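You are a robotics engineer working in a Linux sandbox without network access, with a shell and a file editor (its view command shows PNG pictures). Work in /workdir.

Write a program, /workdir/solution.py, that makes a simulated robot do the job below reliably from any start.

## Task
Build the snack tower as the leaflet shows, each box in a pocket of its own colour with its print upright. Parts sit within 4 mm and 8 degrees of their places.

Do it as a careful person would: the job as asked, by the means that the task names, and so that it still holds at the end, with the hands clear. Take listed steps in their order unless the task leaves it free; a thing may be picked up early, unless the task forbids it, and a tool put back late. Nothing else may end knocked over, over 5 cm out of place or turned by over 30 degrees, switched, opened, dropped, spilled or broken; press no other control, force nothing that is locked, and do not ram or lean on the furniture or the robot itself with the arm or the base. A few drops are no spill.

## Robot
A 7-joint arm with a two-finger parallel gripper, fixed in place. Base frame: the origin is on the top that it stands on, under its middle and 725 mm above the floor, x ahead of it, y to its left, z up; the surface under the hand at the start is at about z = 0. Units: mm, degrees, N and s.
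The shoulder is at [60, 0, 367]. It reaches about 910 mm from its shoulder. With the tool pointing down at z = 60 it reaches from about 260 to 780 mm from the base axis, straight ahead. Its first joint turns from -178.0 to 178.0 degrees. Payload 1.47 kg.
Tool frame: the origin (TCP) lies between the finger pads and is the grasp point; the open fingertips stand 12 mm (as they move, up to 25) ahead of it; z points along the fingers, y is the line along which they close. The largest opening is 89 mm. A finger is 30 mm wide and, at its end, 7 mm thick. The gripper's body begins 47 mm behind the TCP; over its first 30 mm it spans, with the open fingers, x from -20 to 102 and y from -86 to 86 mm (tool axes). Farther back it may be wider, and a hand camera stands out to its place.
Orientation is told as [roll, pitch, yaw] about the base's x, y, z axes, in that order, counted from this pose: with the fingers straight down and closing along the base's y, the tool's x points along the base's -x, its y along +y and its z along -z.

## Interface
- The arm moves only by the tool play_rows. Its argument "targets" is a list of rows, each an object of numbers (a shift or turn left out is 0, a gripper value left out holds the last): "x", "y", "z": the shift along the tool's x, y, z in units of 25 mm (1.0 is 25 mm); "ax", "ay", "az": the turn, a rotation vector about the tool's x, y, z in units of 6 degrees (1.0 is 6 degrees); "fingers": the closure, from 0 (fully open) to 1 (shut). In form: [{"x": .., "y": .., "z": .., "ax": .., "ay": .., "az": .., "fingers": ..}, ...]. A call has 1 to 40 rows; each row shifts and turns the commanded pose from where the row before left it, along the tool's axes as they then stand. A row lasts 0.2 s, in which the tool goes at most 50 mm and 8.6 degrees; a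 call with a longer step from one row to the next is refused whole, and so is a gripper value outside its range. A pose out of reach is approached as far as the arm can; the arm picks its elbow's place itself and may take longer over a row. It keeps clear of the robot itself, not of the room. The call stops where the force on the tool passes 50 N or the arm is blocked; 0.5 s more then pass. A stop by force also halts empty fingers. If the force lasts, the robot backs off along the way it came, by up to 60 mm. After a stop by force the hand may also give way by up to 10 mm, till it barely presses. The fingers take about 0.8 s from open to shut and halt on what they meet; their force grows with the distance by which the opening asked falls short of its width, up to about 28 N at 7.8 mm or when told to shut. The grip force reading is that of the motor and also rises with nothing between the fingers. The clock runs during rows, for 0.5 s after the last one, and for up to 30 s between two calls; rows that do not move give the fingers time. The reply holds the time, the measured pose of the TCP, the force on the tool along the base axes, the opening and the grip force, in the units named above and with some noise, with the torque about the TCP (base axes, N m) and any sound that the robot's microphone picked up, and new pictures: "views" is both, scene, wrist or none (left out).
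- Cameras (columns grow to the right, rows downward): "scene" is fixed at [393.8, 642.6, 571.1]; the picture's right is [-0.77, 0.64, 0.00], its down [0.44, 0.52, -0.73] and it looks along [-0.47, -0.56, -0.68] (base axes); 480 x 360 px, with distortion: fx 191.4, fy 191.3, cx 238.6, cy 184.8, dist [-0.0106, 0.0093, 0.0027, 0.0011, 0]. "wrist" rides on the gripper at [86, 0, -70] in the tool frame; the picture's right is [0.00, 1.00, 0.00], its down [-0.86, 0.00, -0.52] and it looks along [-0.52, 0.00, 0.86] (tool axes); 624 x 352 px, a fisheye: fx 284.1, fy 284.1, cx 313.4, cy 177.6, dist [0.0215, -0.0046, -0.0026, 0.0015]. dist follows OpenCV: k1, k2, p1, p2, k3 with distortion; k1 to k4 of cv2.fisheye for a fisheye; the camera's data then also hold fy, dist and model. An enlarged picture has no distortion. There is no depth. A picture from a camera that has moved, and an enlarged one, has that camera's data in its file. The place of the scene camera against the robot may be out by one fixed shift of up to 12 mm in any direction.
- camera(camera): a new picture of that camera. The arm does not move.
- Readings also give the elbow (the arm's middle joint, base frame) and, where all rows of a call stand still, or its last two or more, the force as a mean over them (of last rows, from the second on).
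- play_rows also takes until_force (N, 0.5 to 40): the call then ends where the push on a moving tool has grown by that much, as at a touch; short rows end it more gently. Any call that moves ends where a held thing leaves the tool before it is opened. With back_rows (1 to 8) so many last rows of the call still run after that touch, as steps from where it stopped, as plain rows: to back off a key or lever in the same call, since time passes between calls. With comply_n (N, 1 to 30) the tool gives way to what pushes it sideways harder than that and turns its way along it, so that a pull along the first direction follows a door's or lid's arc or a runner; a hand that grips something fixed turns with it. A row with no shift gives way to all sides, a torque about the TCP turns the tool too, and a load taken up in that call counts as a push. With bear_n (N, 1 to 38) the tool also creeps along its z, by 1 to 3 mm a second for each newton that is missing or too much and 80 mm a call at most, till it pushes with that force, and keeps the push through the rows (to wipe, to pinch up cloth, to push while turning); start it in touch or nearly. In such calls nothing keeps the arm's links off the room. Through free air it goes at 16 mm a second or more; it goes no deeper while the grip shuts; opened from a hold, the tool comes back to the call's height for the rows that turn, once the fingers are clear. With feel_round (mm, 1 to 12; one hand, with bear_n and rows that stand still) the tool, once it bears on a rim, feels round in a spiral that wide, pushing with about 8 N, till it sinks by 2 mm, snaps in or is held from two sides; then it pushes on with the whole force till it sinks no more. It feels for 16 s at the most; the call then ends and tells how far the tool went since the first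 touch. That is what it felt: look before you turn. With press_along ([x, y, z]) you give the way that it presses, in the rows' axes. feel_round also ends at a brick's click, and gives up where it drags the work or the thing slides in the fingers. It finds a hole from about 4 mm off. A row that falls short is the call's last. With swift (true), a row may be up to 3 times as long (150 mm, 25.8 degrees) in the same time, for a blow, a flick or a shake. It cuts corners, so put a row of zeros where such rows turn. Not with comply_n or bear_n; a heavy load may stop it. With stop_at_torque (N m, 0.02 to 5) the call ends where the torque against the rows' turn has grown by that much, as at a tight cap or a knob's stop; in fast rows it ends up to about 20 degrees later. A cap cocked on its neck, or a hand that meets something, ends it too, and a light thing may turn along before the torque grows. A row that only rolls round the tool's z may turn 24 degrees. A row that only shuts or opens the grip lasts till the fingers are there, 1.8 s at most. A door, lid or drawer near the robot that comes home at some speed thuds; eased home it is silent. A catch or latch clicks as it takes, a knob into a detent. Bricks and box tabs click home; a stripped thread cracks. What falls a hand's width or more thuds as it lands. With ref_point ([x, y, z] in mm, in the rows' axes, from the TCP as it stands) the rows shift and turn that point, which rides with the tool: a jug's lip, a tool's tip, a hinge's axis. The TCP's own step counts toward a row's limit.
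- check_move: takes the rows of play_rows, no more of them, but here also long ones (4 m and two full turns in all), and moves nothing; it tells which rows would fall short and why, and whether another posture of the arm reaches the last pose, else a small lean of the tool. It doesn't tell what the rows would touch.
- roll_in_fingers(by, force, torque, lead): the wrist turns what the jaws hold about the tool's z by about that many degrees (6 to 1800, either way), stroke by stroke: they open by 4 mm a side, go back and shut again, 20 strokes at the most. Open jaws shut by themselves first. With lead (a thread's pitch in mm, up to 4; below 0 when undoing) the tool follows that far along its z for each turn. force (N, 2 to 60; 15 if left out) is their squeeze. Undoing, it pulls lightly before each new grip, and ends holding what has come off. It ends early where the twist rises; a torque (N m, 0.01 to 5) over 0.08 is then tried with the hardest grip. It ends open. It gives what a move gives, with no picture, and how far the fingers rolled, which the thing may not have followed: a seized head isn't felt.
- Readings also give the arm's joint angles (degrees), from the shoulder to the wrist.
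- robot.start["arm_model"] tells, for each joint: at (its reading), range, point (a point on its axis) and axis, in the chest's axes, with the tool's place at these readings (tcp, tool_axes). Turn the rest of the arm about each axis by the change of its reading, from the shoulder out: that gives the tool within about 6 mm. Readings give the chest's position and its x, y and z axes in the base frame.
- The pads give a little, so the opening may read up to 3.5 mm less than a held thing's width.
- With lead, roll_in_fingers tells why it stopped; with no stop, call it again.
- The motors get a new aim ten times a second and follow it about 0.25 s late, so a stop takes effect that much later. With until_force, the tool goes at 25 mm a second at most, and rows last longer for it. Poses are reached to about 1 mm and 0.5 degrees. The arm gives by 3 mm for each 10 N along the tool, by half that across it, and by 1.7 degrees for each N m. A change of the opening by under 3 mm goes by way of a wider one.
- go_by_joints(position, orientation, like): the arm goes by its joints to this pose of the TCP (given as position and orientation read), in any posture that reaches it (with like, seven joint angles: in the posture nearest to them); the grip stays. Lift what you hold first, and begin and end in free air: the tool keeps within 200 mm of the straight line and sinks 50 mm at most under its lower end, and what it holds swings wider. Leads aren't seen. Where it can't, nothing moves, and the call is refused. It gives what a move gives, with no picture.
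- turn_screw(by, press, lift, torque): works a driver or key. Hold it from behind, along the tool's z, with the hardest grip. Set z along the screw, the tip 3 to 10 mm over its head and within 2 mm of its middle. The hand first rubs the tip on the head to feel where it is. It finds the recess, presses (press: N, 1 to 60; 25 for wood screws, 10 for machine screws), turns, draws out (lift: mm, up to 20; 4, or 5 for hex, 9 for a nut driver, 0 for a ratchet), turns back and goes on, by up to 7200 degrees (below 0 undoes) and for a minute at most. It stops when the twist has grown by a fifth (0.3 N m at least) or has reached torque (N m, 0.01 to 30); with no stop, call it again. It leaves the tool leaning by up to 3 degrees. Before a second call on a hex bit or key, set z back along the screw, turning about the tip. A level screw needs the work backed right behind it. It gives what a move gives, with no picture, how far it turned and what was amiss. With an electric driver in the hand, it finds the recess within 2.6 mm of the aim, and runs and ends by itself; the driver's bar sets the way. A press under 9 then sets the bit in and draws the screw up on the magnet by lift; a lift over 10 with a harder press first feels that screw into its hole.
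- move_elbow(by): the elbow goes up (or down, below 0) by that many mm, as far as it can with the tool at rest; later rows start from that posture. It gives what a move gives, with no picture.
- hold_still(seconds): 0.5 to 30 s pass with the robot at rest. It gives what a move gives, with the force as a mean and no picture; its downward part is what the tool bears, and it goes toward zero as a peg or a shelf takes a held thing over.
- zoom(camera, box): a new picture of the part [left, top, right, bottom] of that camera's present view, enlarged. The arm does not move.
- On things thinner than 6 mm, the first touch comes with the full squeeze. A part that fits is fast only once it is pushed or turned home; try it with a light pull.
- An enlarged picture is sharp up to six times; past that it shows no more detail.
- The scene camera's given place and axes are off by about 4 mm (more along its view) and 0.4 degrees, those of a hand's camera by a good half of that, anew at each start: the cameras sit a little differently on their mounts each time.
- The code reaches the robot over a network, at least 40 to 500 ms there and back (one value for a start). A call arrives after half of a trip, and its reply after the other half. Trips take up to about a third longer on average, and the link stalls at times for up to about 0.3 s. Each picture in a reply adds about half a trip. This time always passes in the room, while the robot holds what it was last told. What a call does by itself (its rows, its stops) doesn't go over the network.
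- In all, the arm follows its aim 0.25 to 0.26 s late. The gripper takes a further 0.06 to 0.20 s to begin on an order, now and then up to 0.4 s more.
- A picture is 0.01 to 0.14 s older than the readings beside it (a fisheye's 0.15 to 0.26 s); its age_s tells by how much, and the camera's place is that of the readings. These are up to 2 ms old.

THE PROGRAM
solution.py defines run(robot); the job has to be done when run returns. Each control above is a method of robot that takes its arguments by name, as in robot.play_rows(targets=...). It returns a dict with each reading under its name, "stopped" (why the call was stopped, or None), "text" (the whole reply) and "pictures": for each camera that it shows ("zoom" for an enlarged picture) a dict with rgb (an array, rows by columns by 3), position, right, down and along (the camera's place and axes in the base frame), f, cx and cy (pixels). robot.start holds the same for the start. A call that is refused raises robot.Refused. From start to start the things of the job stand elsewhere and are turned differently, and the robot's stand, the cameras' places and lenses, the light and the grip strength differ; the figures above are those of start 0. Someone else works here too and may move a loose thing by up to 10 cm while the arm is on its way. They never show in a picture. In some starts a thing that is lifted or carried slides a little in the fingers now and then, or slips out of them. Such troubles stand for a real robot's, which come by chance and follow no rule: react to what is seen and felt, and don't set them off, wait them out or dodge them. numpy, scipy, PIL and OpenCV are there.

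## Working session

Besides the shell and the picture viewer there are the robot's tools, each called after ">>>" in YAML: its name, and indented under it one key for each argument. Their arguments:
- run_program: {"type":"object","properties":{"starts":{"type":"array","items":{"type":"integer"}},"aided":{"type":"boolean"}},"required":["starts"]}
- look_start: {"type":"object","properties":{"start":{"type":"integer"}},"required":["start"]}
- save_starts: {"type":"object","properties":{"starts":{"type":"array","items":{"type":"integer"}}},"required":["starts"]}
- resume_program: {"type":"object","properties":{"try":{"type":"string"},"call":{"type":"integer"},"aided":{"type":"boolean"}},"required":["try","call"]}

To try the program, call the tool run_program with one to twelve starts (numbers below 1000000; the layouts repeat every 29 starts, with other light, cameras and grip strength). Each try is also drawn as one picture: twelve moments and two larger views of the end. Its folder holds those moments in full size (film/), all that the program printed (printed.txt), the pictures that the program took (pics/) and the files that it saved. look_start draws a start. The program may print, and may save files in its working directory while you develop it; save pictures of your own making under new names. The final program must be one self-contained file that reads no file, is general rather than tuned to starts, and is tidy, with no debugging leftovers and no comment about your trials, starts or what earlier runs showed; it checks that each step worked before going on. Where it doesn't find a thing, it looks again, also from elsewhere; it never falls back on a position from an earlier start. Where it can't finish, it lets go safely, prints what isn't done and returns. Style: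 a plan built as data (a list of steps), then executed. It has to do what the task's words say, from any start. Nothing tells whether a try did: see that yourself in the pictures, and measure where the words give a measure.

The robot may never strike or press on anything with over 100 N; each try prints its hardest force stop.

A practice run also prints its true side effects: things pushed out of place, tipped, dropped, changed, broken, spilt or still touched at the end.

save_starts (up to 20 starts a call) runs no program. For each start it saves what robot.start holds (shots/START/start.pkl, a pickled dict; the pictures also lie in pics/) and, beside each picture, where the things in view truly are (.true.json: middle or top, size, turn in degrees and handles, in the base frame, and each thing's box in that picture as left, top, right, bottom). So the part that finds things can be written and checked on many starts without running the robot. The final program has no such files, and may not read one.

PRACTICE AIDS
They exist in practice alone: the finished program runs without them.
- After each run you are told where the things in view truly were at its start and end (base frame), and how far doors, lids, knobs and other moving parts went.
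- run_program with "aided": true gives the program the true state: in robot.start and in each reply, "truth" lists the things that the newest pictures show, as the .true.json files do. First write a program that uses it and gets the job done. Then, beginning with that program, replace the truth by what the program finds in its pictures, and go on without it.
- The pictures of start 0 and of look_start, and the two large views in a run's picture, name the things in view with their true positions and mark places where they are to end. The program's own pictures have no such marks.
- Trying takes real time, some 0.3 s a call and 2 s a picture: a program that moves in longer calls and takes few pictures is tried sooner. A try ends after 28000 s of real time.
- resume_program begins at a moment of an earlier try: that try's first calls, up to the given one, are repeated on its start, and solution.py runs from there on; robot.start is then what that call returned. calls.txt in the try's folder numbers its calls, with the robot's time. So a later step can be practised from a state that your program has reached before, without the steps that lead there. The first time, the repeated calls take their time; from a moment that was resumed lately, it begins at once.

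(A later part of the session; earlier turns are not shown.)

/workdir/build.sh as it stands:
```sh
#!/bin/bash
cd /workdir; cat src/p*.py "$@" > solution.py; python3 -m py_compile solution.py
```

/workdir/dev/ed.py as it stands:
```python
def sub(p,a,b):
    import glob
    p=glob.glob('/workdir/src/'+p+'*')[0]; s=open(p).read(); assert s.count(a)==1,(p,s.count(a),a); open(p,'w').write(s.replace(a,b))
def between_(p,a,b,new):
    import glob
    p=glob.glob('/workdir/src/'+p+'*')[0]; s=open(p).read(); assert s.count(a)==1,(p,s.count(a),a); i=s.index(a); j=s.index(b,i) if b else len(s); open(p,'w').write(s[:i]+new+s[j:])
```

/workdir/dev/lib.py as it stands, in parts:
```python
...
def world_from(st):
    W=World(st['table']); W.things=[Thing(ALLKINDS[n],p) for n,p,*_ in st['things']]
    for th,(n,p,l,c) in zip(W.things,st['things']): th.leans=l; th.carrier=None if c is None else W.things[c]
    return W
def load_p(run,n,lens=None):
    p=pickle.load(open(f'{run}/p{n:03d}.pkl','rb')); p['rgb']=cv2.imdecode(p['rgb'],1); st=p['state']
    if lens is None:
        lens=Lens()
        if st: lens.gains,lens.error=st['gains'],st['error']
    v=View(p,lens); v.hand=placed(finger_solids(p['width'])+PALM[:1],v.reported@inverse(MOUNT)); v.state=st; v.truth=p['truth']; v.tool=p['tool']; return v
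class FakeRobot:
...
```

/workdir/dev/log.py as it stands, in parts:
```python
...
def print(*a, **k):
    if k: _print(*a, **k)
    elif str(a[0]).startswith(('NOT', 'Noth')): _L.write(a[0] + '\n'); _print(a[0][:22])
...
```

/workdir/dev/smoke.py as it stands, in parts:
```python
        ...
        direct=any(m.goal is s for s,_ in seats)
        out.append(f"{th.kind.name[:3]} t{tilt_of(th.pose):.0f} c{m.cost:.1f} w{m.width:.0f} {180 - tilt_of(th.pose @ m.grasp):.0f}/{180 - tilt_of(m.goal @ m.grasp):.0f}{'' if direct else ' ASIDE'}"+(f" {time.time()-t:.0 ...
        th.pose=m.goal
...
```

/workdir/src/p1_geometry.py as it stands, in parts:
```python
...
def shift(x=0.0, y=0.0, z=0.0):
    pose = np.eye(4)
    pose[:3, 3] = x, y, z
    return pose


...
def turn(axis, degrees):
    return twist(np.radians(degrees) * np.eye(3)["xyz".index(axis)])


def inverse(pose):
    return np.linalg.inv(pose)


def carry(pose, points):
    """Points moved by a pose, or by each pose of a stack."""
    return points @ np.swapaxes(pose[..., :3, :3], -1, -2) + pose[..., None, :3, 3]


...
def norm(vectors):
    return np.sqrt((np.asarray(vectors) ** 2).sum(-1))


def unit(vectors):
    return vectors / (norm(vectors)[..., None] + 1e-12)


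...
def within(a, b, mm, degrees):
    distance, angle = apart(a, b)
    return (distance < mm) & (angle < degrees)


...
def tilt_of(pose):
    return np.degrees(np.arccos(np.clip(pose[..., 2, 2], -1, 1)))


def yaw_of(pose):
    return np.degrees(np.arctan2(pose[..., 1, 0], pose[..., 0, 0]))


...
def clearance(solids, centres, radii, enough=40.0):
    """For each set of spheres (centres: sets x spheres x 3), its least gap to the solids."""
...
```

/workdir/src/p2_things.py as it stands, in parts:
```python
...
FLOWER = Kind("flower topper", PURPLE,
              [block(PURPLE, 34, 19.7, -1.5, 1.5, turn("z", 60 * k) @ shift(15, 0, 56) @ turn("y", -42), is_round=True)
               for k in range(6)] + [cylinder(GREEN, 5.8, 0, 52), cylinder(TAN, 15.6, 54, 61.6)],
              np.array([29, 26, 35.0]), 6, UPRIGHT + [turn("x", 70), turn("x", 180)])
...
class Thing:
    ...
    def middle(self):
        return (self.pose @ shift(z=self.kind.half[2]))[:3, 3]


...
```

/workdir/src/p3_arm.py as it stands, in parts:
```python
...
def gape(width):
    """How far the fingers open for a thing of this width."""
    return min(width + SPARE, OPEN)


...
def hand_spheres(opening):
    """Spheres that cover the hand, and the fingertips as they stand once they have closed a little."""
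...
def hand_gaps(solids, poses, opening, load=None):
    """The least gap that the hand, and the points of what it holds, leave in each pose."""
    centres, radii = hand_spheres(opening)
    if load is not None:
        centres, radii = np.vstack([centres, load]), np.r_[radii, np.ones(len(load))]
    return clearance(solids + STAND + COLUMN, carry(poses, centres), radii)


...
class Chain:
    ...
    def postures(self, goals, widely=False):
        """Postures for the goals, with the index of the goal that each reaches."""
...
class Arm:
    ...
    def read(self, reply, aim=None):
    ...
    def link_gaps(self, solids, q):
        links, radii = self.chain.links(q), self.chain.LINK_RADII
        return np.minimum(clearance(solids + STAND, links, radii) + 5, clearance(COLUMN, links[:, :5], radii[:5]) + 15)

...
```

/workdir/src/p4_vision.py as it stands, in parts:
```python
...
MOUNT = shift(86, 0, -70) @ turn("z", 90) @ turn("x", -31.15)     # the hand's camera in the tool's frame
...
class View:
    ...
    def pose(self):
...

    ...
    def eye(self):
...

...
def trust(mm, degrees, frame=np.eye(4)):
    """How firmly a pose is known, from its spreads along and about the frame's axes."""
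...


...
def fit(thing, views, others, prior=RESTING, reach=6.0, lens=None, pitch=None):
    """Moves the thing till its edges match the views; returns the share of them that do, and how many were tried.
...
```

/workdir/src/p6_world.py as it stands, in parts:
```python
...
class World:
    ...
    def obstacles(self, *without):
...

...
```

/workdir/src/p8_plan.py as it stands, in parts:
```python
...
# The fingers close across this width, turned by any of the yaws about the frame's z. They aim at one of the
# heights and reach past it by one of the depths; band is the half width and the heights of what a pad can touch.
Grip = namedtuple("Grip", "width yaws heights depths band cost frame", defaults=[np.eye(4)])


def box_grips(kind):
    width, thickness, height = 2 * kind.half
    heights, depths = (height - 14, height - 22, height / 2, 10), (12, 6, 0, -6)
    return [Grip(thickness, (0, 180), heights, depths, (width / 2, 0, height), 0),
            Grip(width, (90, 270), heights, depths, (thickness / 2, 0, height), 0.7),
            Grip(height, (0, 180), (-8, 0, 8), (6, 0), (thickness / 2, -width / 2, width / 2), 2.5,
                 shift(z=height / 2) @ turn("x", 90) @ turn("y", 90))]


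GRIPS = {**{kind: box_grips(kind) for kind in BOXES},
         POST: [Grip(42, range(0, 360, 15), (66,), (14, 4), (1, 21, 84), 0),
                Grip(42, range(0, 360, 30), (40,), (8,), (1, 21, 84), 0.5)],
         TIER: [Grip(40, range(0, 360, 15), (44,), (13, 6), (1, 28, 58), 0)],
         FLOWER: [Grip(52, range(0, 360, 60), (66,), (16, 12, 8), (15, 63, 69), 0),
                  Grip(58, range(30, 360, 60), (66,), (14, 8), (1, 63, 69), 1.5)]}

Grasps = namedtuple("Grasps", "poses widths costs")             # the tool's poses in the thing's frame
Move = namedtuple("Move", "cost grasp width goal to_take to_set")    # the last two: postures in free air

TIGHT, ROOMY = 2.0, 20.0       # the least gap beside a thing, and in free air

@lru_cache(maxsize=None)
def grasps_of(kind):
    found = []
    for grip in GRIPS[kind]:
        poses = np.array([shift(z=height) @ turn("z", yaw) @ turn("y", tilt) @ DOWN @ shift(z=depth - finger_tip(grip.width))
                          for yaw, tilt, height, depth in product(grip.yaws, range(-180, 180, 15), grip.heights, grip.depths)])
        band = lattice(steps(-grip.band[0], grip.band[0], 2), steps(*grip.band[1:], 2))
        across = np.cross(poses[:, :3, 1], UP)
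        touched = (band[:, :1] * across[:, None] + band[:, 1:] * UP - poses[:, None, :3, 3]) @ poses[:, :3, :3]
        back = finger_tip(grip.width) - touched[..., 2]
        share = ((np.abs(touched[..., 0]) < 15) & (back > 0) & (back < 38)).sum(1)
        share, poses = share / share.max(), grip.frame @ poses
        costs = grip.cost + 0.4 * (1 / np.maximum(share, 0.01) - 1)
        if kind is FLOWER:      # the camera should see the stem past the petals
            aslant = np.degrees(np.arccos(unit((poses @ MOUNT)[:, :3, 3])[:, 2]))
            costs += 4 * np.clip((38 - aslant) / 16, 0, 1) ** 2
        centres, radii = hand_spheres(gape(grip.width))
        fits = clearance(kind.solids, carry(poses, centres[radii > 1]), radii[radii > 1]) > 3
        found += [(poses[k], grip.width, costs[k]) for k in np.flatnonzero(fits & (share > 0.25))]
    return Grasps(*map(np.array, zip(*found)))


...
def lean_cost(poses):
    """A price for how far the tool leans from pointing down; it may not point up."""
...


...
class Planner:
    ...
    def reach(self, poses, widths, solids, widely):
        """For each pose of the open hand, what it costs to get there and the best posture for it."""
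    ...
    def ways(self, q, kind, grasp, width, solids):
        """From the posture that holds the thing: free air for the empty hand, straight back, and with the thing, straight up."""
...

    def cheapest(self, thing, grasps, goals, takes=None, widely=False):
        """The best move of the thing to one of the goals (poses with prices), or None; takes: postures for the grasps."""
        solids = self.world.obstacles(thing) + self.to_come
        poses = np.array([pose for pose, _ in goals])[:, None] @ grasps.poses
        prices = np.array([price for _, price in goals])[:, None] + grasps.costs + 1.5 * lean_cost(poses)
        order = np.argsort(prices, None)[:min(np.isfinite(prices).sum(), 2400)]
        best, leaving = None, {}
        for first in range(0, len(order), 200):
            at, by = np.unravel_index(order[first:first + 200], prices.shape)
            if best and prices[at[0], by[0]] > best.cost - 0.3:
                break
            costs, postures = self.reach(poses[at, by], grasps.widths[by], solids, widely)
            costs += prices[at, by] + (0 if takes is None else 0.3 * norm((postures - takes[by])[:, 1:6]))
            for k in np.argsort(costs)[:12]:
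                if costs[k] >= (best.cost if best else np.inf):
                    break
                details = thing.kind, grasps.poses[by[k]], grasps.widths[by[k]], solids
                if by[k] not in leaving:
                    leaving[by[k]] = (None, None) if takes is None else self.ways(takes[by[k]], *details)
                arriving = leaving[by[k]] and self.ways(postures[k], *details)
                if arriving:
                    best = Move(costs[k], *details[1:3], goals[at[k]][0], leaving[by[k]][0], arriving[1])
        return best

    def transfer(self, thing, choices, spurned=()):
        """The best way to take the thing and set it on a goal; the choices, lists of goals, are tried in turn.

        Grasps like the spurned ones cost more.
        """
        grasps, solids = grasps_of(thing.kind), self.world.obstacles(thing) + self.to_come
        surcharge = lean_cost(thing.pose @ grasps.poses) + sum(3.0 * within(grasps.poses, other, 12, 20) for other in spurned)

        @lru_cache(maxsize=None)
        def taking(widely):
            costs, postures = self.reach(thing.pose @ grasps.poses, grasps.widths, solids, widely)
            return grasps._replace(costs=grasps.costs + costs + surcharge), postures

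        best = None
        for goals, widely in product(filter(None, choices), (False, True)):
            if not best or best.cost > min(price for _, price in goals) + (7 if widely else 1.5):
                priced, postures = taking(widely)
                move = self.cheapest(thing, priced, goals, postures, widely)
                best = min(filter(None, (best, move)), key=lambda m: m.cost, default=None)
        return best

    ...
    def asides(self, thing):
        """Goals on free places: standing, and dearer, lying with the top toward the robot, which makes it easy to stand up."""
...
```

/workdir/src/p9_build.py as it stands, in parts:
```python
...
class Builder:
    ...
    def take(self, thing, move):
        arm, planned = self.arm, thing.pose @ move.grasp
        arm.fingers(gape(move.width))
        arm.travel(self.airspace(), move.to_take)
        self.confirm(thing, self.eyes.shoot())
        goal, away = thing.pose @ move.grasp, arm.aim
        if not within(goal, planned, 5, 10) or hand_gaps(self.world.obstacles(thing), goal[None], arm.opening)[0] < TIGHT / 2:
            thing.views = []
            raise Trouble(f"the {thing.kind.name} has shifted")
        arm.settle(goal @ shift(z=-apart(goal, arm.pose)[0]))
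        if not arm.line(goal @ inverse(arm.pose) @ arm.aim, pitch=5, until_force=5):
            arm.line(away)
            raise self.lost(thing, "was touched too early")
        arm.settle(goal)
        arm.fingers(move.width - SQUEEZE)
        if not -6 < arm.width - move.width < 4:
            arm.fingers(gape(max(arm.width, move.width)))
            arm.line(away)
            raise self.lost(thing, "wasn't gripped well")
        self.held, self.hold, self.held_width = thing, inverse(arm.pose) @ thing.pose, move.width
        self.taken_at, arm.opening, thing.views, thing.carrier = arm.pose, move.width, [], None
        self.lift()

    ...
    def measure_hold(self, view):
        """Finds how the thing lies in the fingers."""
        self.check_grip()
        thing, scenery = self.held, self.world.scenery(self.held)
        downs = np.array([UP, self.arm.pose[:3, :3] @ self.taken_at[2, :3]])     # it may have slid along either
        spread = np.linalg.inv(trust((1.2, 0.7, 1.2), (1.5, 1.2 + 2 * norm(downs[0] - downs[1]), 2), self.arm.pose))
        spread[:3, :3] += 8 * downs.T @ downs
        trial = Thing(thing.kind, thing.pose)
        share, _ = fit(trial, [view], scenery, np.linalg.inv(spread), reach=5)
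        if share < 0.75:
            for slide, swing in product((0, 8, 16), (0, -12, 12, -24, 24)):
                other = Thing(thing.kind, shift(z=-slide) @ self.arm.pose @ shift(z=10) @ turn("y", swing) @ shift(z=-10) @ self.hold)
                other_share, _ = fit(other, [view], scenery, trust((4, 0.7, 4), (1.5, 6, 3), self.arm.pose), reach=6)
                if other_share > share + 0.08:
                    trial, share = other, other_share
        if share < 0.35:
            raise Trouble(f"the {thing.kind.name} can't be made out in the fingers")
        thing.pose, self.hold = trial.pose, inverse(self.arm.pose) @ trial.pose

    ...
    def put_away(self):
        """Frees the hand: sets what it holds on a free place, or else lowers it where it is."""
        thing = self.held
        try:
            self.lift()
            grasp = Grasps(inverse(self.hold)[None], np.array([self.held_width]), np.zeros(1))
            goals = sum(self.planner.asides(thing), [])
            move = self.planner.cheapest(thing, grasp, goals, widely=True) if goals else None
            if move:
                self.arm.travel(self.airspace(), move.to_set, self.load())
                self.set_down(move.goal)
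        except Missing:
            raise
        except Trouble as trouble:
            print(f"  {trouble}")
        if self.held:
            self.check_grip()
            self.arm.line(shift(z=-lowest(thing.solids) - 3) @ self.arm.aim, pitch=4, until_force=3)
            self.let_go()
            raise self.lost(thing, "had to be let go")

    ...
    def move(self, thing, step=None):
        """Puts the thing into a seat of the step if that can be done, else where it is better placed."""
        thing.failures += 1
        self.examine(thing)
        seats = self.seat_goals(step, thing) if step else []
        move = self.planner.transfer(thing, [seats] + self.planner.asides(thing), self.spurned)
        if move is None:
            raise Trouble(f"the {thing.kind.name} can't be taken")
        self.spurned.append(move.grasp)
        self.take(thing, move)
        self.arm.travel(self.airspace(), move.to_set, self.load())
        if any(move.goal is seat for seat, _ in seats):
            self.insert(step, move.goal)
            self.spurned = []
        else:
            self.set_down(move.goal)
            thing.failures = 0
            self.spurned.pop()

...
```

```bash
cd /workdir && cat > dev/why.py <<'E'
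exec(open('/workdir/dev/lib.py').read())
run,n=sys.argv[1].split(':'); run=glob.glob('/workdir/runs/*'+run)[-1]; v=load_p(run,int(n)); B=Builder(FakeRobot(int(run.split('start')[1])))
B.world=W=world_from(v.state); B.planner=P=Planner(B.arm,W); xy=np.array(list(map(float,sys.argv[2:4])))
th=min([t for t in W.things if t.kind in GRIPS],key=lambda t:norm(t.middle[:2]-xy)); print(th.kind.name,th.middle,tilt_of(th.pose),yaw_of(th.pose))
G=grasps_of(th.kind); S=W.obstacles(th); poses=th.pose@G.poses
for w in set(G.widths):
    k=np.flatnonzero((G.widths==w)&np.isfinite(lean_cost(poses))); g=hand_gaps(S,poses[k],gape(w)); k2=k[g>TIGHT]
    print('w',w,'n',len(k),'hand ok',len(k2),'best gap',g.max() if len(g) else None)
    if len(k2):
        print('  leans',sorted(set(tuple(np.round(p[:3,2],1).tolist()) for p in poses[k2])))
        q,which=B.arm.chain.postures(poses[k2],True); print('  ik',len(set(which)))
        if len(q):
            lg=B.arm.link_gaps(S,q); print('  link ok',len(set(which[lg>8])),lg.max())
            print('  ways',sum(P.ways(q[i],th.kind,G.poses[k2[which[i]]],w,S) is not None for i in np.argsort(-lg)[:20] if lg[i]>8))
print(P.transfer(th,P.asides(th)))
E
export OMP_NUM_THREADS=1; python3 dev/why.py 011_start9:16 576 -530; python3 dev/why.py 011_start15:181 648 494 | cut -c1-300 | head -20
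```

```text
green mint box [ 576.08 -529.84   28.01] 0.0034046345670553165 40.384760749922876
w 56.0 n 288 hand ok 0 best gap -50.488028764844856
w 18.0 n 416 hand ok 107 best gap 34.67601557632764
  leans [(-0.4, -0.3, -0.9), (0.2, 0.2, -1.0), (0.4, 0.3, -0.9), (0.5, 0.5, -0.7), (0.7, 0.6, -0.5), (0.7, 0.6, -0.3)]
  ik 0
w 36.0 n 354 hand ok 78 best gap 21.906811969290175
  leans [(-0.5, 0.5, -0.7), (-0.3, 0.4, -0.9), (-0.2, 0.2, -1.0), (-0.0, 0.0, -1.0)]
  ik 0
None
green mint box [647.58 493.8    8.98] 89.9992744036193 166.77982085908533
w 56.0 n 156 hand ok 18 best gap 8.976614908253225
  leans [(-0.3, 0.1, -1.0), (-0.0, 0.0, -1.0)]
  ik 0
w 18.0 n 750 hand ok 0 best gap -50.518668254685664
w 36.0 n 360 hand ok 8 best gap 7.035606638856711
  leans [(-0.1, -0.3, -1.0), (-0.0, 0.0, -1.0), (0.1, 0.3, -1.0)]
  ik 2
  link ok 2 45.0
  ways 20
Move(cost=np.float64(18.102922485065758), grasp=array([[-0.  ,  1.  , -0.  ,  0.  ],
       [-0.26, -0.  , -0.97, 23.53],
       [-0.97,  0.  ,  0.26,  3.7 ],
       [ 0.  ,  0.  ,  0.  ,  1.  ]]), width=np.float64(36.0), goal=array([[  0.33,   0.  ,  -0.94, 560.45],
       [ -0.94,   0.  ,  -0.33, 177.79],
       [  0.  ,   1.  ,   0.  ,   9.  ],
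       [  0.  ,   0.  ,   0.  ,   1.  ]]), to_take=array([0.63, 1.16, 0.01, 1.02, 0.24, 0.78, 2.28]), to_set=array([ 0.34,  0.78, -0.  ,  1.69,  0.  ,  0.94,  0.  ]))
```

```bash
cd /workdir && cat > /tmp/e.py <<'E'
exec(open('/workdir/dev/ed.py').read())
sub('p8','''# heights and reach past it by one of the depths; band is the half width and the heights of what a pad can touch.
Grip = namedtuple("Grip", "width yaws heights depths band cost frame", defaults=[np.eye(4)])''',
'''# heights and reach past it by one of the depths; band is the half width and the heights of what a pad can touch.
# They may come askew by one of the skews; the thing then tips to lie flat against them as they close.
Grip = namedtuple("Grip", "width yaws heights depths band cost skews frame", defaults=[(0,), np.eye(4)])''')
sub('p8','(width / 2, 0, height), 0),','(width / 2, 0, height), 0, (0, -14, 14)),')
sub('p8','''width / 2), 2.5,
                 shift(z=height / 2)''','''width / 2), 2.5,
                 frame=shift(z=height / 2)''')
between_('p8','Grasps = namedtuple','TIGHT, ROOMY','''# The tool's poses in the thing's frame: entries before the fingers close, poses after.
Grasps = namedtuple("Grasps", "entries poses widths costs")
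Move = namedtuple("Move", "cost entry grasp width goal to_take to_set")     # the last two: postures in free air

''')
sub('p8','def grasps_of(kind):','def grasps_of(kind, askew):')
between_('p8','        share = ((np.abs(touched','    return Grasps(*map','''        touching = (np.abs(touched[..., 0]) < 15) & (back > 0) & (back < 38)
        pivots = np.array([shift(z=z) for z in (touched[..., 2] * touching).sum(1) / np.maximum(touching.sum(1), 1)])
        share, poses = touching.sum(1) / touching.sum(1).max(), grip.frame @ poses
        costs = grip.cost + 0.4 * (1 / np.maximum(share, 0.01) - 1)
        if kind is FLOWER:      # the camera should see the stem past the petals
            aslant = np.degrees(np.arccos(unit((poses @ MOUNT)[:, :3, 3])[:, 2]))
            costs += 4 * np.clip((38 - aslant) / 16, 0, 1) ** 2
        centres, radii = hand_spheres(gape(grip.width))
        for skew in grip.skews if askew else (0,):
            entries = poses @ pivots @ turn("x", skew) @ inverse(pivots)
            fits = clearance(kind.solids, carry(entries, centres), radii - 1) > 2.5
            found += [(entries[k], poses[k], grip.width, costs[k] + 3 * bool(skew)) for k in np.flatnonzero(fits & (share > 0.25))]
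''')
sub('p8','''best = Move(costs[k], *details[1:3], goals[at[k]][0], leaving[by[k]][0], arriving[1])''',
 '''best = Move(costs[k], grasps.entries[by[k]], *details[1:3], goals[at[k]][0], leaving[by[k]][0], arriving[1])''')
between_('p8','        grasps, solids = grasps_of(thing.kind)','        best = None\n        for goals','''        solids = self.world.obstacles(thing) + self.to_come

        @lru_cache(maxsize=None)
        def taking(widely):
            grasps = grasps_of(thing.kind, widely)
            costs, postures = self.reach(thing.pose @ grasps.entries, grasps.widths, solids, widely)
            costs += lean_cost(thing.pose @ grasps.entries) + sum(3.0 * within(grasps.entries, other, 12, 20) for other in spurned)
            return grasps._replace(costs=grasps.costs + costs), postures

''')
sub('p9','arm, planned = self.arm, thing.pose @ move.grasp','arm, planned = self.arm, thing.pose @ move.entry')
sub('p9','goal, away = thing.pose @ move.grasp, arm.aim','goal, away = thing.pose @ move.entry, arm.aim')
sub('p9','self.held, self.hold, self.held_width = thing, inverse(arm.pose) @ thing.pose, move.width','self.held, self.hold, self.held_width = thing, inverse(arm.pose) @ goal @ inverse(move.grasp), move.width')
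sub('p9','self.spurned.append(move.grasp)','self.spurned.append(move.entry)')
sub('p9','grasp = Grasps(inverse(self.hold)[None], np.array','grasp = Grasps(*[inverse(self.hold)[None]] * 2, np.array')
E
python3 /tmp/e.py; ./build.sh; sed -i "s/{'' if direct else ' ASIDE'}/{'' if direct else ' ASIDE'}{'' if np.allclose(m.entry,m.grasp) else ' SKEW'}/" dev/smoke.py; sed -i 's/grasps_of(th.kind)/grasps_of(th.kind,True)/; s/th.pose@G.poses/th.pose@G.entries/' dev/why.py
cat > /tmp/a.py <<'E'
exec(open('/workdir/dev/lib.py').read())
for k in GRIPS:
    t=time.time(); a,b=grasps_of(k,False),grasps_of(k,True); print(k.name,len(a.costs),len(b.costs),{w:int((a.widths==w).sum()) for w in set(a.widths)},round(time.time()-t,2))
E
export OMP_NUM_THREADS=1; python3 /tmp/a.py; (python3 dev/smoke.py 011_start18:16 011_start15:181 011_start9:16 > /tmp/o1 2>&1 &  python3 dev/smoke.py 011_start10:16 011_start25:16 > /tmp/o2 2>&1; wait); cat /tmp/o1 /tmp/o2
```

```text
red wafer box 310 310 {np.float64(40.0): 198, np.float64(80.0): 112} 0.36
blue wafer box 310 310 {np.float64(40.0): 198, np.float64(80.0): 112} 0.32
green mint box 336 336 {np.float64(56.0): 112, np.float64(36.0): 224} 0.32
centre post 504 504 {np.int64(42): 504} 0.24
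upper tier 192 192 {np.int64(40): 192} 0.28
flower topper 618 618 {np.int64(58): 252, np.int64(52): 366} 0.16
== 011_start18:16 hemmed [('green mint box', array([184.69, -58.25,  28.01]))] 5.3
gre t0 c7.3 w36 30/30 ASIDE | cen t0 c1.3 w42 15/15 | red t0 c1.3 w40 15/15 | red t0 c1.3 w40 15/15 | red t0 c1.6 w40 15/15 | red t0 c2.3 w40 15/15 | blu t0 c5.8 w40 0/0 ASIDE | blu t0 c5.7 w40 0/0 ASIDE | blu t0 c5.7 w40 0/0 ASIDE | blu t0 c5.7 w40 0/0 ASIDE | blu t0 c5.7 w40 0/0 ASIDE | blu t0 c5.7 w40 0/0 ASIDE | blu t0 c5.7 w40 0/0 ASIDE | blu t0 c5.7 w40 0/0 ASIDE | blu t0 c5.7 w40 0/0 ASIDE | blu t0 c5.7 w40 0/0 ASIDE | blu t0 c5.7 w40 0/0 ASIDE | blu t0 c5.7 w40 0/0 ASIDE | blu t0 c5.7 w40 0/0 ASIDE | blu t0 c5.7 w40 0/0 ASIDE | blu t0 c5.7 w40 0/0 ASIDE | blu t0 c5.7 w40 0/0 ASIDE | blu t0 c5.7 w40 0/0 ASIDE | blu t0 c5.7 w40 0/0 ASIDE | blu t0 c5.7 w40 0/0 ASIDE | blu t0 c5.7 w40 0/0 ASIDE | blu t0 c5.7 w40 0/0 ASIDE | blu t0 c5.7 w40 0/0 ASIDE | blu t0 c5.7 w40 0/0 ASIDE | blu t0 c5.7 w40 0/0 ASIDE
== 011_start15:181 hemmed [('upper tier', array([413.2 , 351.9 , 125.24])), ('green mint box', array([407.22, 402.51, 132.24])), ('green mint box', array([463.61, 358.21, 132.13])), ('green mint box', array([419.27, 300.88, 132.23]))] 23.6
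upp t0 c5.7 w40 0/0 ASIDE | gre t0 c5.8 w36 0/0 ASIDE | gre t0 c5.8 w36 0/0 ASIDE | gre t0 c5.9 w36 0/0 ASIDE | NONE green mint box [648. 494.   9.] | NONE green mint box [648. 494.   9.] | NONE green mint box [648. 494.   9.]
== 011_start9:16 hemmed [] 1.1
NONE centre post [483. -34.  21.] | NONE centre post [483. -34.  21.] | NONE centre post [483. -34.  21.]
== 011_start10:16 hemmed [] 1.9
cen t0 c0.5 w42 15/15 | red t0 c0.8 w40 0/0 | red t0 c1.2 w40 15/15 | red t0 c1.2 w40 15/15 | NONE red wafer box [177. 503.   9.] | NONE red wafer box [177. 503.   9.] | NONE red wafer box [177. 503.   9.]
== 011_start25:16 hemmed [] 1.3
cen t0 c1.1 w42 15/15 | NONE red wafer box [ 671. -546.   40.] | red t0 c1.1 w40 0/0 | red t0 c1.0 w40 0/0 | red t0 c1.7 w40 15/15 | NONE red wafer box [ 671. -546.   40.] | NONE red wafer box [ 671. -546.   40.]
```

```bash
cd /workdir && cat > /tmp/e.py <<'E'
exec(open('/workdir/dev/ed.py').read())
sub('p8','carry(entries, centres), radii - 1) > 2.5','carry(entries, centres[radii > 1]), radii[radii > 1]) > 2.5')
E
python3 /tmp/e.py; export OMP_NUM_THREADS=1; python3 /tmp/a.py; (python3 dev/smoke.py 011_start18:16 011_start15:16 011_start9:16 > /tmp/o1 2>&1 &  python3 dev/smoke.py 011_start10:16 011_start25:16 > /tmp/o2 2>&1; python3 dev/why.py 011_start15:181 648 494 | head -12 >>/tmp/o2; wait); cat /tmp/o1 /tmp/o2
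```

```text
red wafer box 1604 2336 {np.float64(40.0): 626, np.float64(18.0): 690, np.float64(80.0): 288} 0.35
blue wafer box 1604 2336 {np.float64(40.0): 626, np.float64(18.0): 690, np.float64(80.0): 288} 0.3
green mint box 1698 2662 {np.float64(56.0): 288, np.float64(18.0): 750, np.float64(36.0): 660} 0.27
centre post 1256 1256 {np.int64(42): 1256} 0.21
upper tier 528 528 {np.int64(40): 528} 0.24
flower topper 630 630 {np.int64(58): 252, np.int64(52): 378} 0.14
== 011_start18:16 hemmed [] 7.9
cen t0 c1.3 w42 15/15 | red t0 c0.8 w18 15/15 | red t0 c0.6 w18 15/15 | red t0 c1.0 w18 15/15 | red t0 c1.5 w18 30/30 | blu t0 c0.9 w18 15/15 | blu t0 c0.8 w18 15/15 | blu t0 c3.8 w18 30/30 | blu t0 c2.2 w18 15/15 | upp t5 c0.7 w40 13/15 | gre t0 c4.6 w18 30/30 SKEW | gre t0 c0.7 w18 0/0 | gre t0 c1.1 w18 15/15 | gre t0 c1.6 w36 15/15 | flo t0 c0.5 w52 15/15
== 011_start15:16 hemmed [] 3.6
missing centre post into the base

== 011_start9:16 hemmed [] 1.7
cen t90 c5.1 w42 15/75 | red t0 c1.2 w18 30/30 | red t0 c1.0 w18 15/15 | red t0 c1.2 w18 15/15 | red t90 c12.7 w40 15/75 ASIDE | red t0 c0.2 w18 0/0 | blu t0 c0.8 w18 15/15 | blu t0 c0.2 w18 0/0 | blu t0 c0.8 w18 15/15 | blu t0 c0.8 w18 0/0 | upp t0 c1.4 w40 30/30 | gre t0 c5.4 w18 30/30 SKEW | gre t0 c0.9 w18 15/15 | gre t0 c0.7 w18 0/0 | gre t90 c6.6 w36 15/75 | flo t0 c0.6 w52 15/15
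== 011_start10:16 hemmed [] 2.8
cen t0 c0.5 w42 15/15 | red t0 c0.2 w18 0/0 | red t0 c0.6 w18 15/15 | red t0 c0.4 w18 0/0 | red t90 c6.0 w40 15/75 | blu t0 c0.9 w18 15/15 | blu t0 c0.6 w18 0/0 | blu t0 c0.6 w18 15/15 | blu t90 c10.7 w40 45/45 ASIDE | blu t0 c1.4 w18 15/15 | upp t1 c0.7 w40 14/15 | gre t0 c0.7 w18 0/0 | gre t0 c0.8 w18 0/0 | gre t0 c1.3 w36 15/15 | gre t90 c6.2 w36 15/75 | flo t70 c3.2 w58 40/30
== 011_start25:16 hemmed [] 2.9
cen t0 c1.1 w42 15/15 | red t0 c2.1 w18 30/30 | red t0 c0.5 w18 0/0 | red t0 c0.7 w18 15/15 | red t0 c1.1 w18 15/15 | blu t0 c7.6 w40 30/30 ASIDE 3s | blu t0 c0.3 w18 0/0 | blu t0 c0.6 w18 0/0 | blu t0 c0.5 w18 0/0 | blu t90 c15.7 w40 0/0 ASIDE | blu t90 c10.5 w40 45/45 ASIDE | blu t0 c1.0 w18 15/15 | upp t1 c0.2 w40 1/0 | gre t0 c0.7 w18 0/0 | gre t0 c0.6 w18 0/0 | gre t0 c0.9 w18 0/0 | gre t0 c2.9 w36 30/30 | flo t0 c0.5 w52 15/15
green mint box [647.58 493.8    8.98] 89.9992744036193 166.77982085908533
w 56.0 n 156 hand ok 18 best gap 8.976614908253225
  leans [(-0.3, 0.1, -1.0), (-0.0, 0.0, -1.0)]
  ik 0
w 18.0 n 1232 hand ok 0 best gap -34.78884738392128
w 36.0 n 360 hand ok 8 best gap 7.035606638856711
  leans [(-0.1, -0.3, -1.0), (-0.0, 0.0, -1.0), (0.1, 0.3, -1.0)]
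  ik 2
  link ok 2 45.0
  ways 20
Move(cost=np.float64(18.102922485065758), entry=array([[-0.  ,  1.  , -0.  ,  0.  ],
       [-0.26, -0.  , -0.97, 23.53],
```

```bash
cd /workdir && cat > /tmp/e.py <<'E'
exec(open('/workdir/dev/ed.py').read())
sub('p8','(thickness / 2, 0, height), 0.7),','(thickness / 2, 0, height), 1.0, (0, -9, 9)),')
sub('p8','''width / 2), 2.5,
                 frame=shift''','''width / 2), 2.5, (0, -7, 7),
                 shift''')
sub('p8','(12, 6, 0, -6)','(12, 6, 3, 0, -6)')
sub('p8','(6, 0), (thickness','(6, 3, 0), (thickness')
between_('p9','            for slide, swing in product(','                if other_share >','''            for slide, swing, tip in product((0, 8, 16), (0, -12, 12, -24, 24), (0, -9, 9)):
                slipped = shift(z=10) @ turn("y", swing) @ turn("x", tip) @ shift(z=-10) @ self.hold
                other = Thing(thing.kind, shift(z=-slide) @ self.arm.pose @ slipped)
                other_share, _ = fit(other, [view], scenery, trust((4, 0.7, 4), (3, 6, 3), self.arm.pose), reach=6)
''')
E
python3 /tmp/e.py; sed -i 's/^G=grasps_of/if len(sys.argv)>4:\n    L=W.all_of(LEAFLET)[0]; fit(L,[load_p(run,k,v.lens) for k in range(1,15)],W.scenery(L),reach=10)\nG=grasps_of/; s/^print(P.transfer.*/t=time.time(); m=P.transfer(th,P.asides(th)); print(m and (m.cost,m.width,np.allclose(m.entry,m.grasp)),time.time()-t)/' dev/why.py; export OMP_NUM_THREADS=1; python3 dev/why.py 011_start15:181 648 494 L | cut -c1-250; grep -ah 'hold \[' runs/011_start*/log.txt | sed 's/.*hold \[\([0-9.]*\),.*/\1/' | awk '{c[int($1*10)]++} END{for(k in c) print k/10,c[k]}' | sort
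```

```text
green mint box [647.58 493.8    8.98] 89.9992744036193 166.77982085908533
w 56.0 n 702 hand ok 34 best gap 8.976614908253225
  leans [(-0.3, 0.1, -1.0), (-0.0, -0.1, -1.0), (-0.0, 0.0, -1.0), (0.0, 0.1, -1.0)]
  ik 0
w 18.0 n 1558 hand ok 0 best gap -34.78884738392128
w 36.0 n 1392 hand ok 10 best gap 5.318635435998615
  leans [(-0.2, 0.0, -1.0), (-0.0, 0.0, -1.0), (0.1, 0.3, -1.0)]
  ik 4
  link ok 4 45.0
  ways 20
(np.float64(18.40292248506576), np.float64(36.0), True) 0.841651201248169
0.2 1
0.3 13
0.4 12
0.5 4
0.7 7
0.8 102
0.9 167
1 96
```

```bash
cd /workdir; ls; wc -l src/*; cat build.sh; cat dev/log.py; cat dev/s.sh
```

```text
__pycache__
build.sh
dev
pics
runs
shots
solution.py
src
start0
summ.py
summ.txt
   262 src/p1_geometry.py
   111 src/p2_things.py
   291 src/p3_arm.py
   198 src/p4_vision.py
   214 src/p5_find.py
   172 src/p6_world.py
    75 src/p7_eyes.py
   197 src/p8_plan.py
   485 src/p9_build.py
  2005 total
#!/bin/bash
cd /workdir; cat src/p*.py "$@" > solution.py; python3 -m py_compile solution.py


# ======== development logging only
import pickle, traceback, os
_L = open('log.txt', 'w'); _S = dict(n=0, truth=None, pending=None, B=None, t0=time.time())
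def _log(*a):
    B = _S['B']; print(f"[{B.arm.reply['clock']:.0f}s v{_S['n']}]", *a, file=_L, flush=True)
def _r(x, n=1): return np.round(np.asarray(x, float), n).tolist()
def _err(th):
    T = [t for t in (_S['truth'] or []) if t['name'] == th.kind.name]
    if not T: return ''
    t = min(T, key=lambda t: norm(np.array(t['centre']) - th.middle)); per = 360 / th.kind.fold
    return f" ERR{_r(th.middle - t['centre'])} tilt{float(tilt_of(th.pose)):.1f}/{t['tilt']} yaw{(yaw_of(th.pose) - t['yaw'] + per / 2) % per - per / 2:.1f}"
def _desc(th): return f"{th.kind.name[:6]}{_r(th.middle, 0)}t{float(tilt_of(th.pose)):.0f}{'L' if th.leans else ''}"
def _flush():
    if _S['pending'] is None: return
    n, v = _S['pending']; _S['pending'] = None; W = _S['B'].world
    im = np.clip(v.raw[..., ::-1] * 1.3, 0, 255).astype(np.uint8).copy()
    if W:
        for th in W.things:
            px, d = v.project(th.middle)
            if d < 0 or not v.shows(px, -200) or th.kind in FIXTURES: continue
            P = carry(th.pose, contour_of(th, v, W.solids(th), float(max(1, 4 * d / v.f))).points); uv, d = v.project(P)
            for u in uv[(d > 5) & v.shows(uv, 0)]: im[int(round(u[1])), int(round(u[0]))] = (0, 255, 255)
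    cv2.putText(im, str(n), (4, 20), 0, .7, (0, 255, 255), 2); cv2.imwrite(f'v{n:03d}.jpg', im, [1, 88])
class _Robot:
    def __init__(s, r): s.r = r; s.start = r.start; s.Refused = r.Refused
    def __getattr__(s, name):
        def call(**k):
            _flush()
            try: out = getattr(s.r, name)(**k)
            except s.Refused as e: _log('  REFUSED', name, e); raise
            if name == 'zoom': _S['truth'] = out.get('truth'); _S.setdefault('all', []).append(_S['truth'])
            elif out.get('stopped') and _S['B'] and 'as much as was asked' not in out['stopped']: _log('  STOP', name, out['stopped'][:110], _r(out['force']), _r(out['position']))
            return out
        return call
def _wrap(cls, name, after, before=None):
    f = getattr(cls, name)
    def g(self, *a, **k):
        t = time.process_time(); pre = before(self, *a) if before else None
        out = f(self, *a, **k); _S['dt'] = time.process_time() - t; _S['pre'] = pre; after(self, out, *a); return out
    setattr(cls, name, g)
def _state():
    B = _S['B']; W = B.world
    return dict(table=W.table, things=[(t.kind.name, t.pose, t.leans, W.things.index(t.carrier) if t.carrier in W.things else None) for t in W.things], gains=B.eyes.lens.gains, error=B.eyes.lens.error, q=B.arm.q, width=B.arm.width, hold=B.hold, held=W.things.index(B.held) if B.held in W.things else None) if W else {}
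_views = []
def _shot(self, v, *a):
    _S['n'] += 1; _S['pending'] = (_S['n'], v)
    p = v.reported
    pickle.dump(dict(rgb=cv2.imencode('.jpg', v.raw, [1, 97, cv2.IMWRITE_JPEG_SAMPLING_FACTOR, cv2.IMWRITE_JPEG_SAMPLING_FACTOR_444])[1], position=p[:3, 3], right=p[:3, 0], down=p[:3, 1], along=p[:3, 2], f=v.f, cx=v.centre[0], cy=v.centre[1], truth=_S['truth'], tool=self.arm.pose, width=self.arm.width, state=_state()), open(f"p{_S['n']:03d}.pkl", 'wb'))
_wrap(Eyes, 'shoot', _shot)
_fit = fit
def fit(*a, **k):
    _S['fit'] = _fit(*a, **k); return _S['fit']
_wrap(World, 'discover', lambda s, o, kind, *a: _log('discover', kind.name, _desc(s.last.thing) if o else 'FAIL ' + _desc(s.last.thing), _r(s.last[1:], 2), f"{_S['dt']:.1f}s"))
_wrap(World, 'track', lambda s, o, th, *a: _log('  track', _desc(th), o, _r(_S['fit'], 2), 'moved', _r(apart(_S['pre'], th.pose)), _err(th)), lambda s, th, *a: th.pose.copy())
_wrap(World, 'print_side', lambda s, o, *a: _log('  print', _r(o, 3)))
_wrap(World, 'forget', lambda s, o, th: _log('forget', _desc(th)))
_wrap(Builder, 'calibrate', lambda s, o, *a: _log('lens', _r(s.eyes.lens.error[:3, 3], 2), _r(np.degrees(rotvec_of(s.eyes.lens.error)), 2), _r(s.eyes.lens.gains, 2), _r(_S['fit'], 2), 'table', _r(s.world.table[:2, 3]), _r(yaw_of(s.world.table))))
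def _mv(s, m, th, *a):
    if m is None: return _log('PLAN none', _desc(th), f"{_S['dt']:.1f}s")
    _log('PLAN', _desc(th), f"cost {m.cost:.1f} w{m.width:.0f} lean {180 - tilt_of(th.pose @ m.grasp):.0f}/{180 - tilt_of(m.goal @ m.grasp):.0f} to {_r(m.goal[:3, 3], 0)} t{float(tilt_of(m.goal)):.0f} {_S['dt']:.1f}s")
_wrap(Planner, 'transfer', _mv)
def _mh(s, o, v):
    d = s.hold @ shift(z=s.held.kind.half[2]); p = _S['pre'] @ shift(z=s.held.kind.half[2])
    _log('  hold', _r(_S['fit'], 2), 'd', _r(d[:3, 3] - p[:3, 3]), _r(np.degrees(rotvec_of(d @ inverse(p)))), 'w', s.arm.width, _err(s.held))
_wrap(Builder, 'measure_hold', _mh, lambda s, v: s.hold.copy())
_wrap(Builder, 'lower', lambda s, o, tool, *a: _log('  lower short', _r(o), 'off', _r(s.arm.pose[:2, 3] - tool[:2, 3]), 'F', _r(s.arm.reply['force'])))
_wrap(Arm, 'feel_round', lambda s, o, *a: _log('  FEEL', _r(s.pose[:3, 3] - _S['pre']), s.reply['text'][:200].replace('\n', ' ')), lambda s, *a: s.pose[:3, 3].copy())
_rec = Builder.recover
def _recover(s, trouble): _log('TROUBLE', trouble); return _rec(s, trouble)
Builder.recover = _recover
_init = Builder.__init__
def _binit(s, robot): _init(s, robot); _S['B'] = s
Builder.__init__ = _binit
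_run = run
_print = print
def print(*a, **k):
    if k: _print(*a, **k)
    elif str(a[0]).startswith(('NOT', 'Noth')): _L.write(a[0] + '\n'); _print(a[0][:22])
_tr = {}
def _final():
    B = _S['B']; T = {}
    for t in _S.get('all', [])[-3:]:
        for x in t or []: T[(x['name'], tuple(x['centre']))] = x
    T = list(T.values()); base = [t for t in T if t['name'] == 'tower base']
    if not base: return
    F = shift(*base[-1]['centre'][:2]) @ turn('z', base[-1]['yaw']); out = []
    for step in PLAN:
        up = {BASE: 0, POST: 12, TIER: 96}[step.carrier]
        for seat in step.seats:
            c = (F @ shift(z=up) @ seat @ shift(z=step.kind.half[2]))[:3, 3]
            near = [t for t in T if t['name'] == step.kind.name and norm(t['centre'] - c) < 30]
            out.append(step.kind.name[:3] + (f"{norm((near[-1]['centre'] - c)[:2]):.1f}/{near[-1]['centre'][2] - c[2]:.0f}/{near[-1]['tilt']}" if near else '?'))
    _log('FINAL', ' '.join(out))
def run(robot):
    try: _run(_Robot(robot))
    except Exception:
        _L.write(traceback.format_exc()); raise
    finally:
        _flush(); _final(); _log('END real', round(time.time() - _S['t0']), 'cpu', round(time.process_time())); pickle.dump(_state(), open('end.pkl', 'wb'))
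#!/bin/bash
# summary of a batch: s.sh 011
for d in /workdir/runs/$1_start*; do echo "== ${d##*/} $(tail -1 $d/log.txt)"; grep -a 'TROUBLE\|FINAL\|NOT DONE\|Noth\|Error\|REFUSED\|STOP\|FAIL\|PLAN none' $d/log.txt | grep -v 'STOP.*left the tool' | sed 's/; the commanded.*//; s/TROUBLE the/T/' | cut -c1-${2:-230} | awk '{k=$0; sub(/^\[[^]]*\]/,"",k); if (c[k]++<2) print}' | head -${3:-14}; done
```

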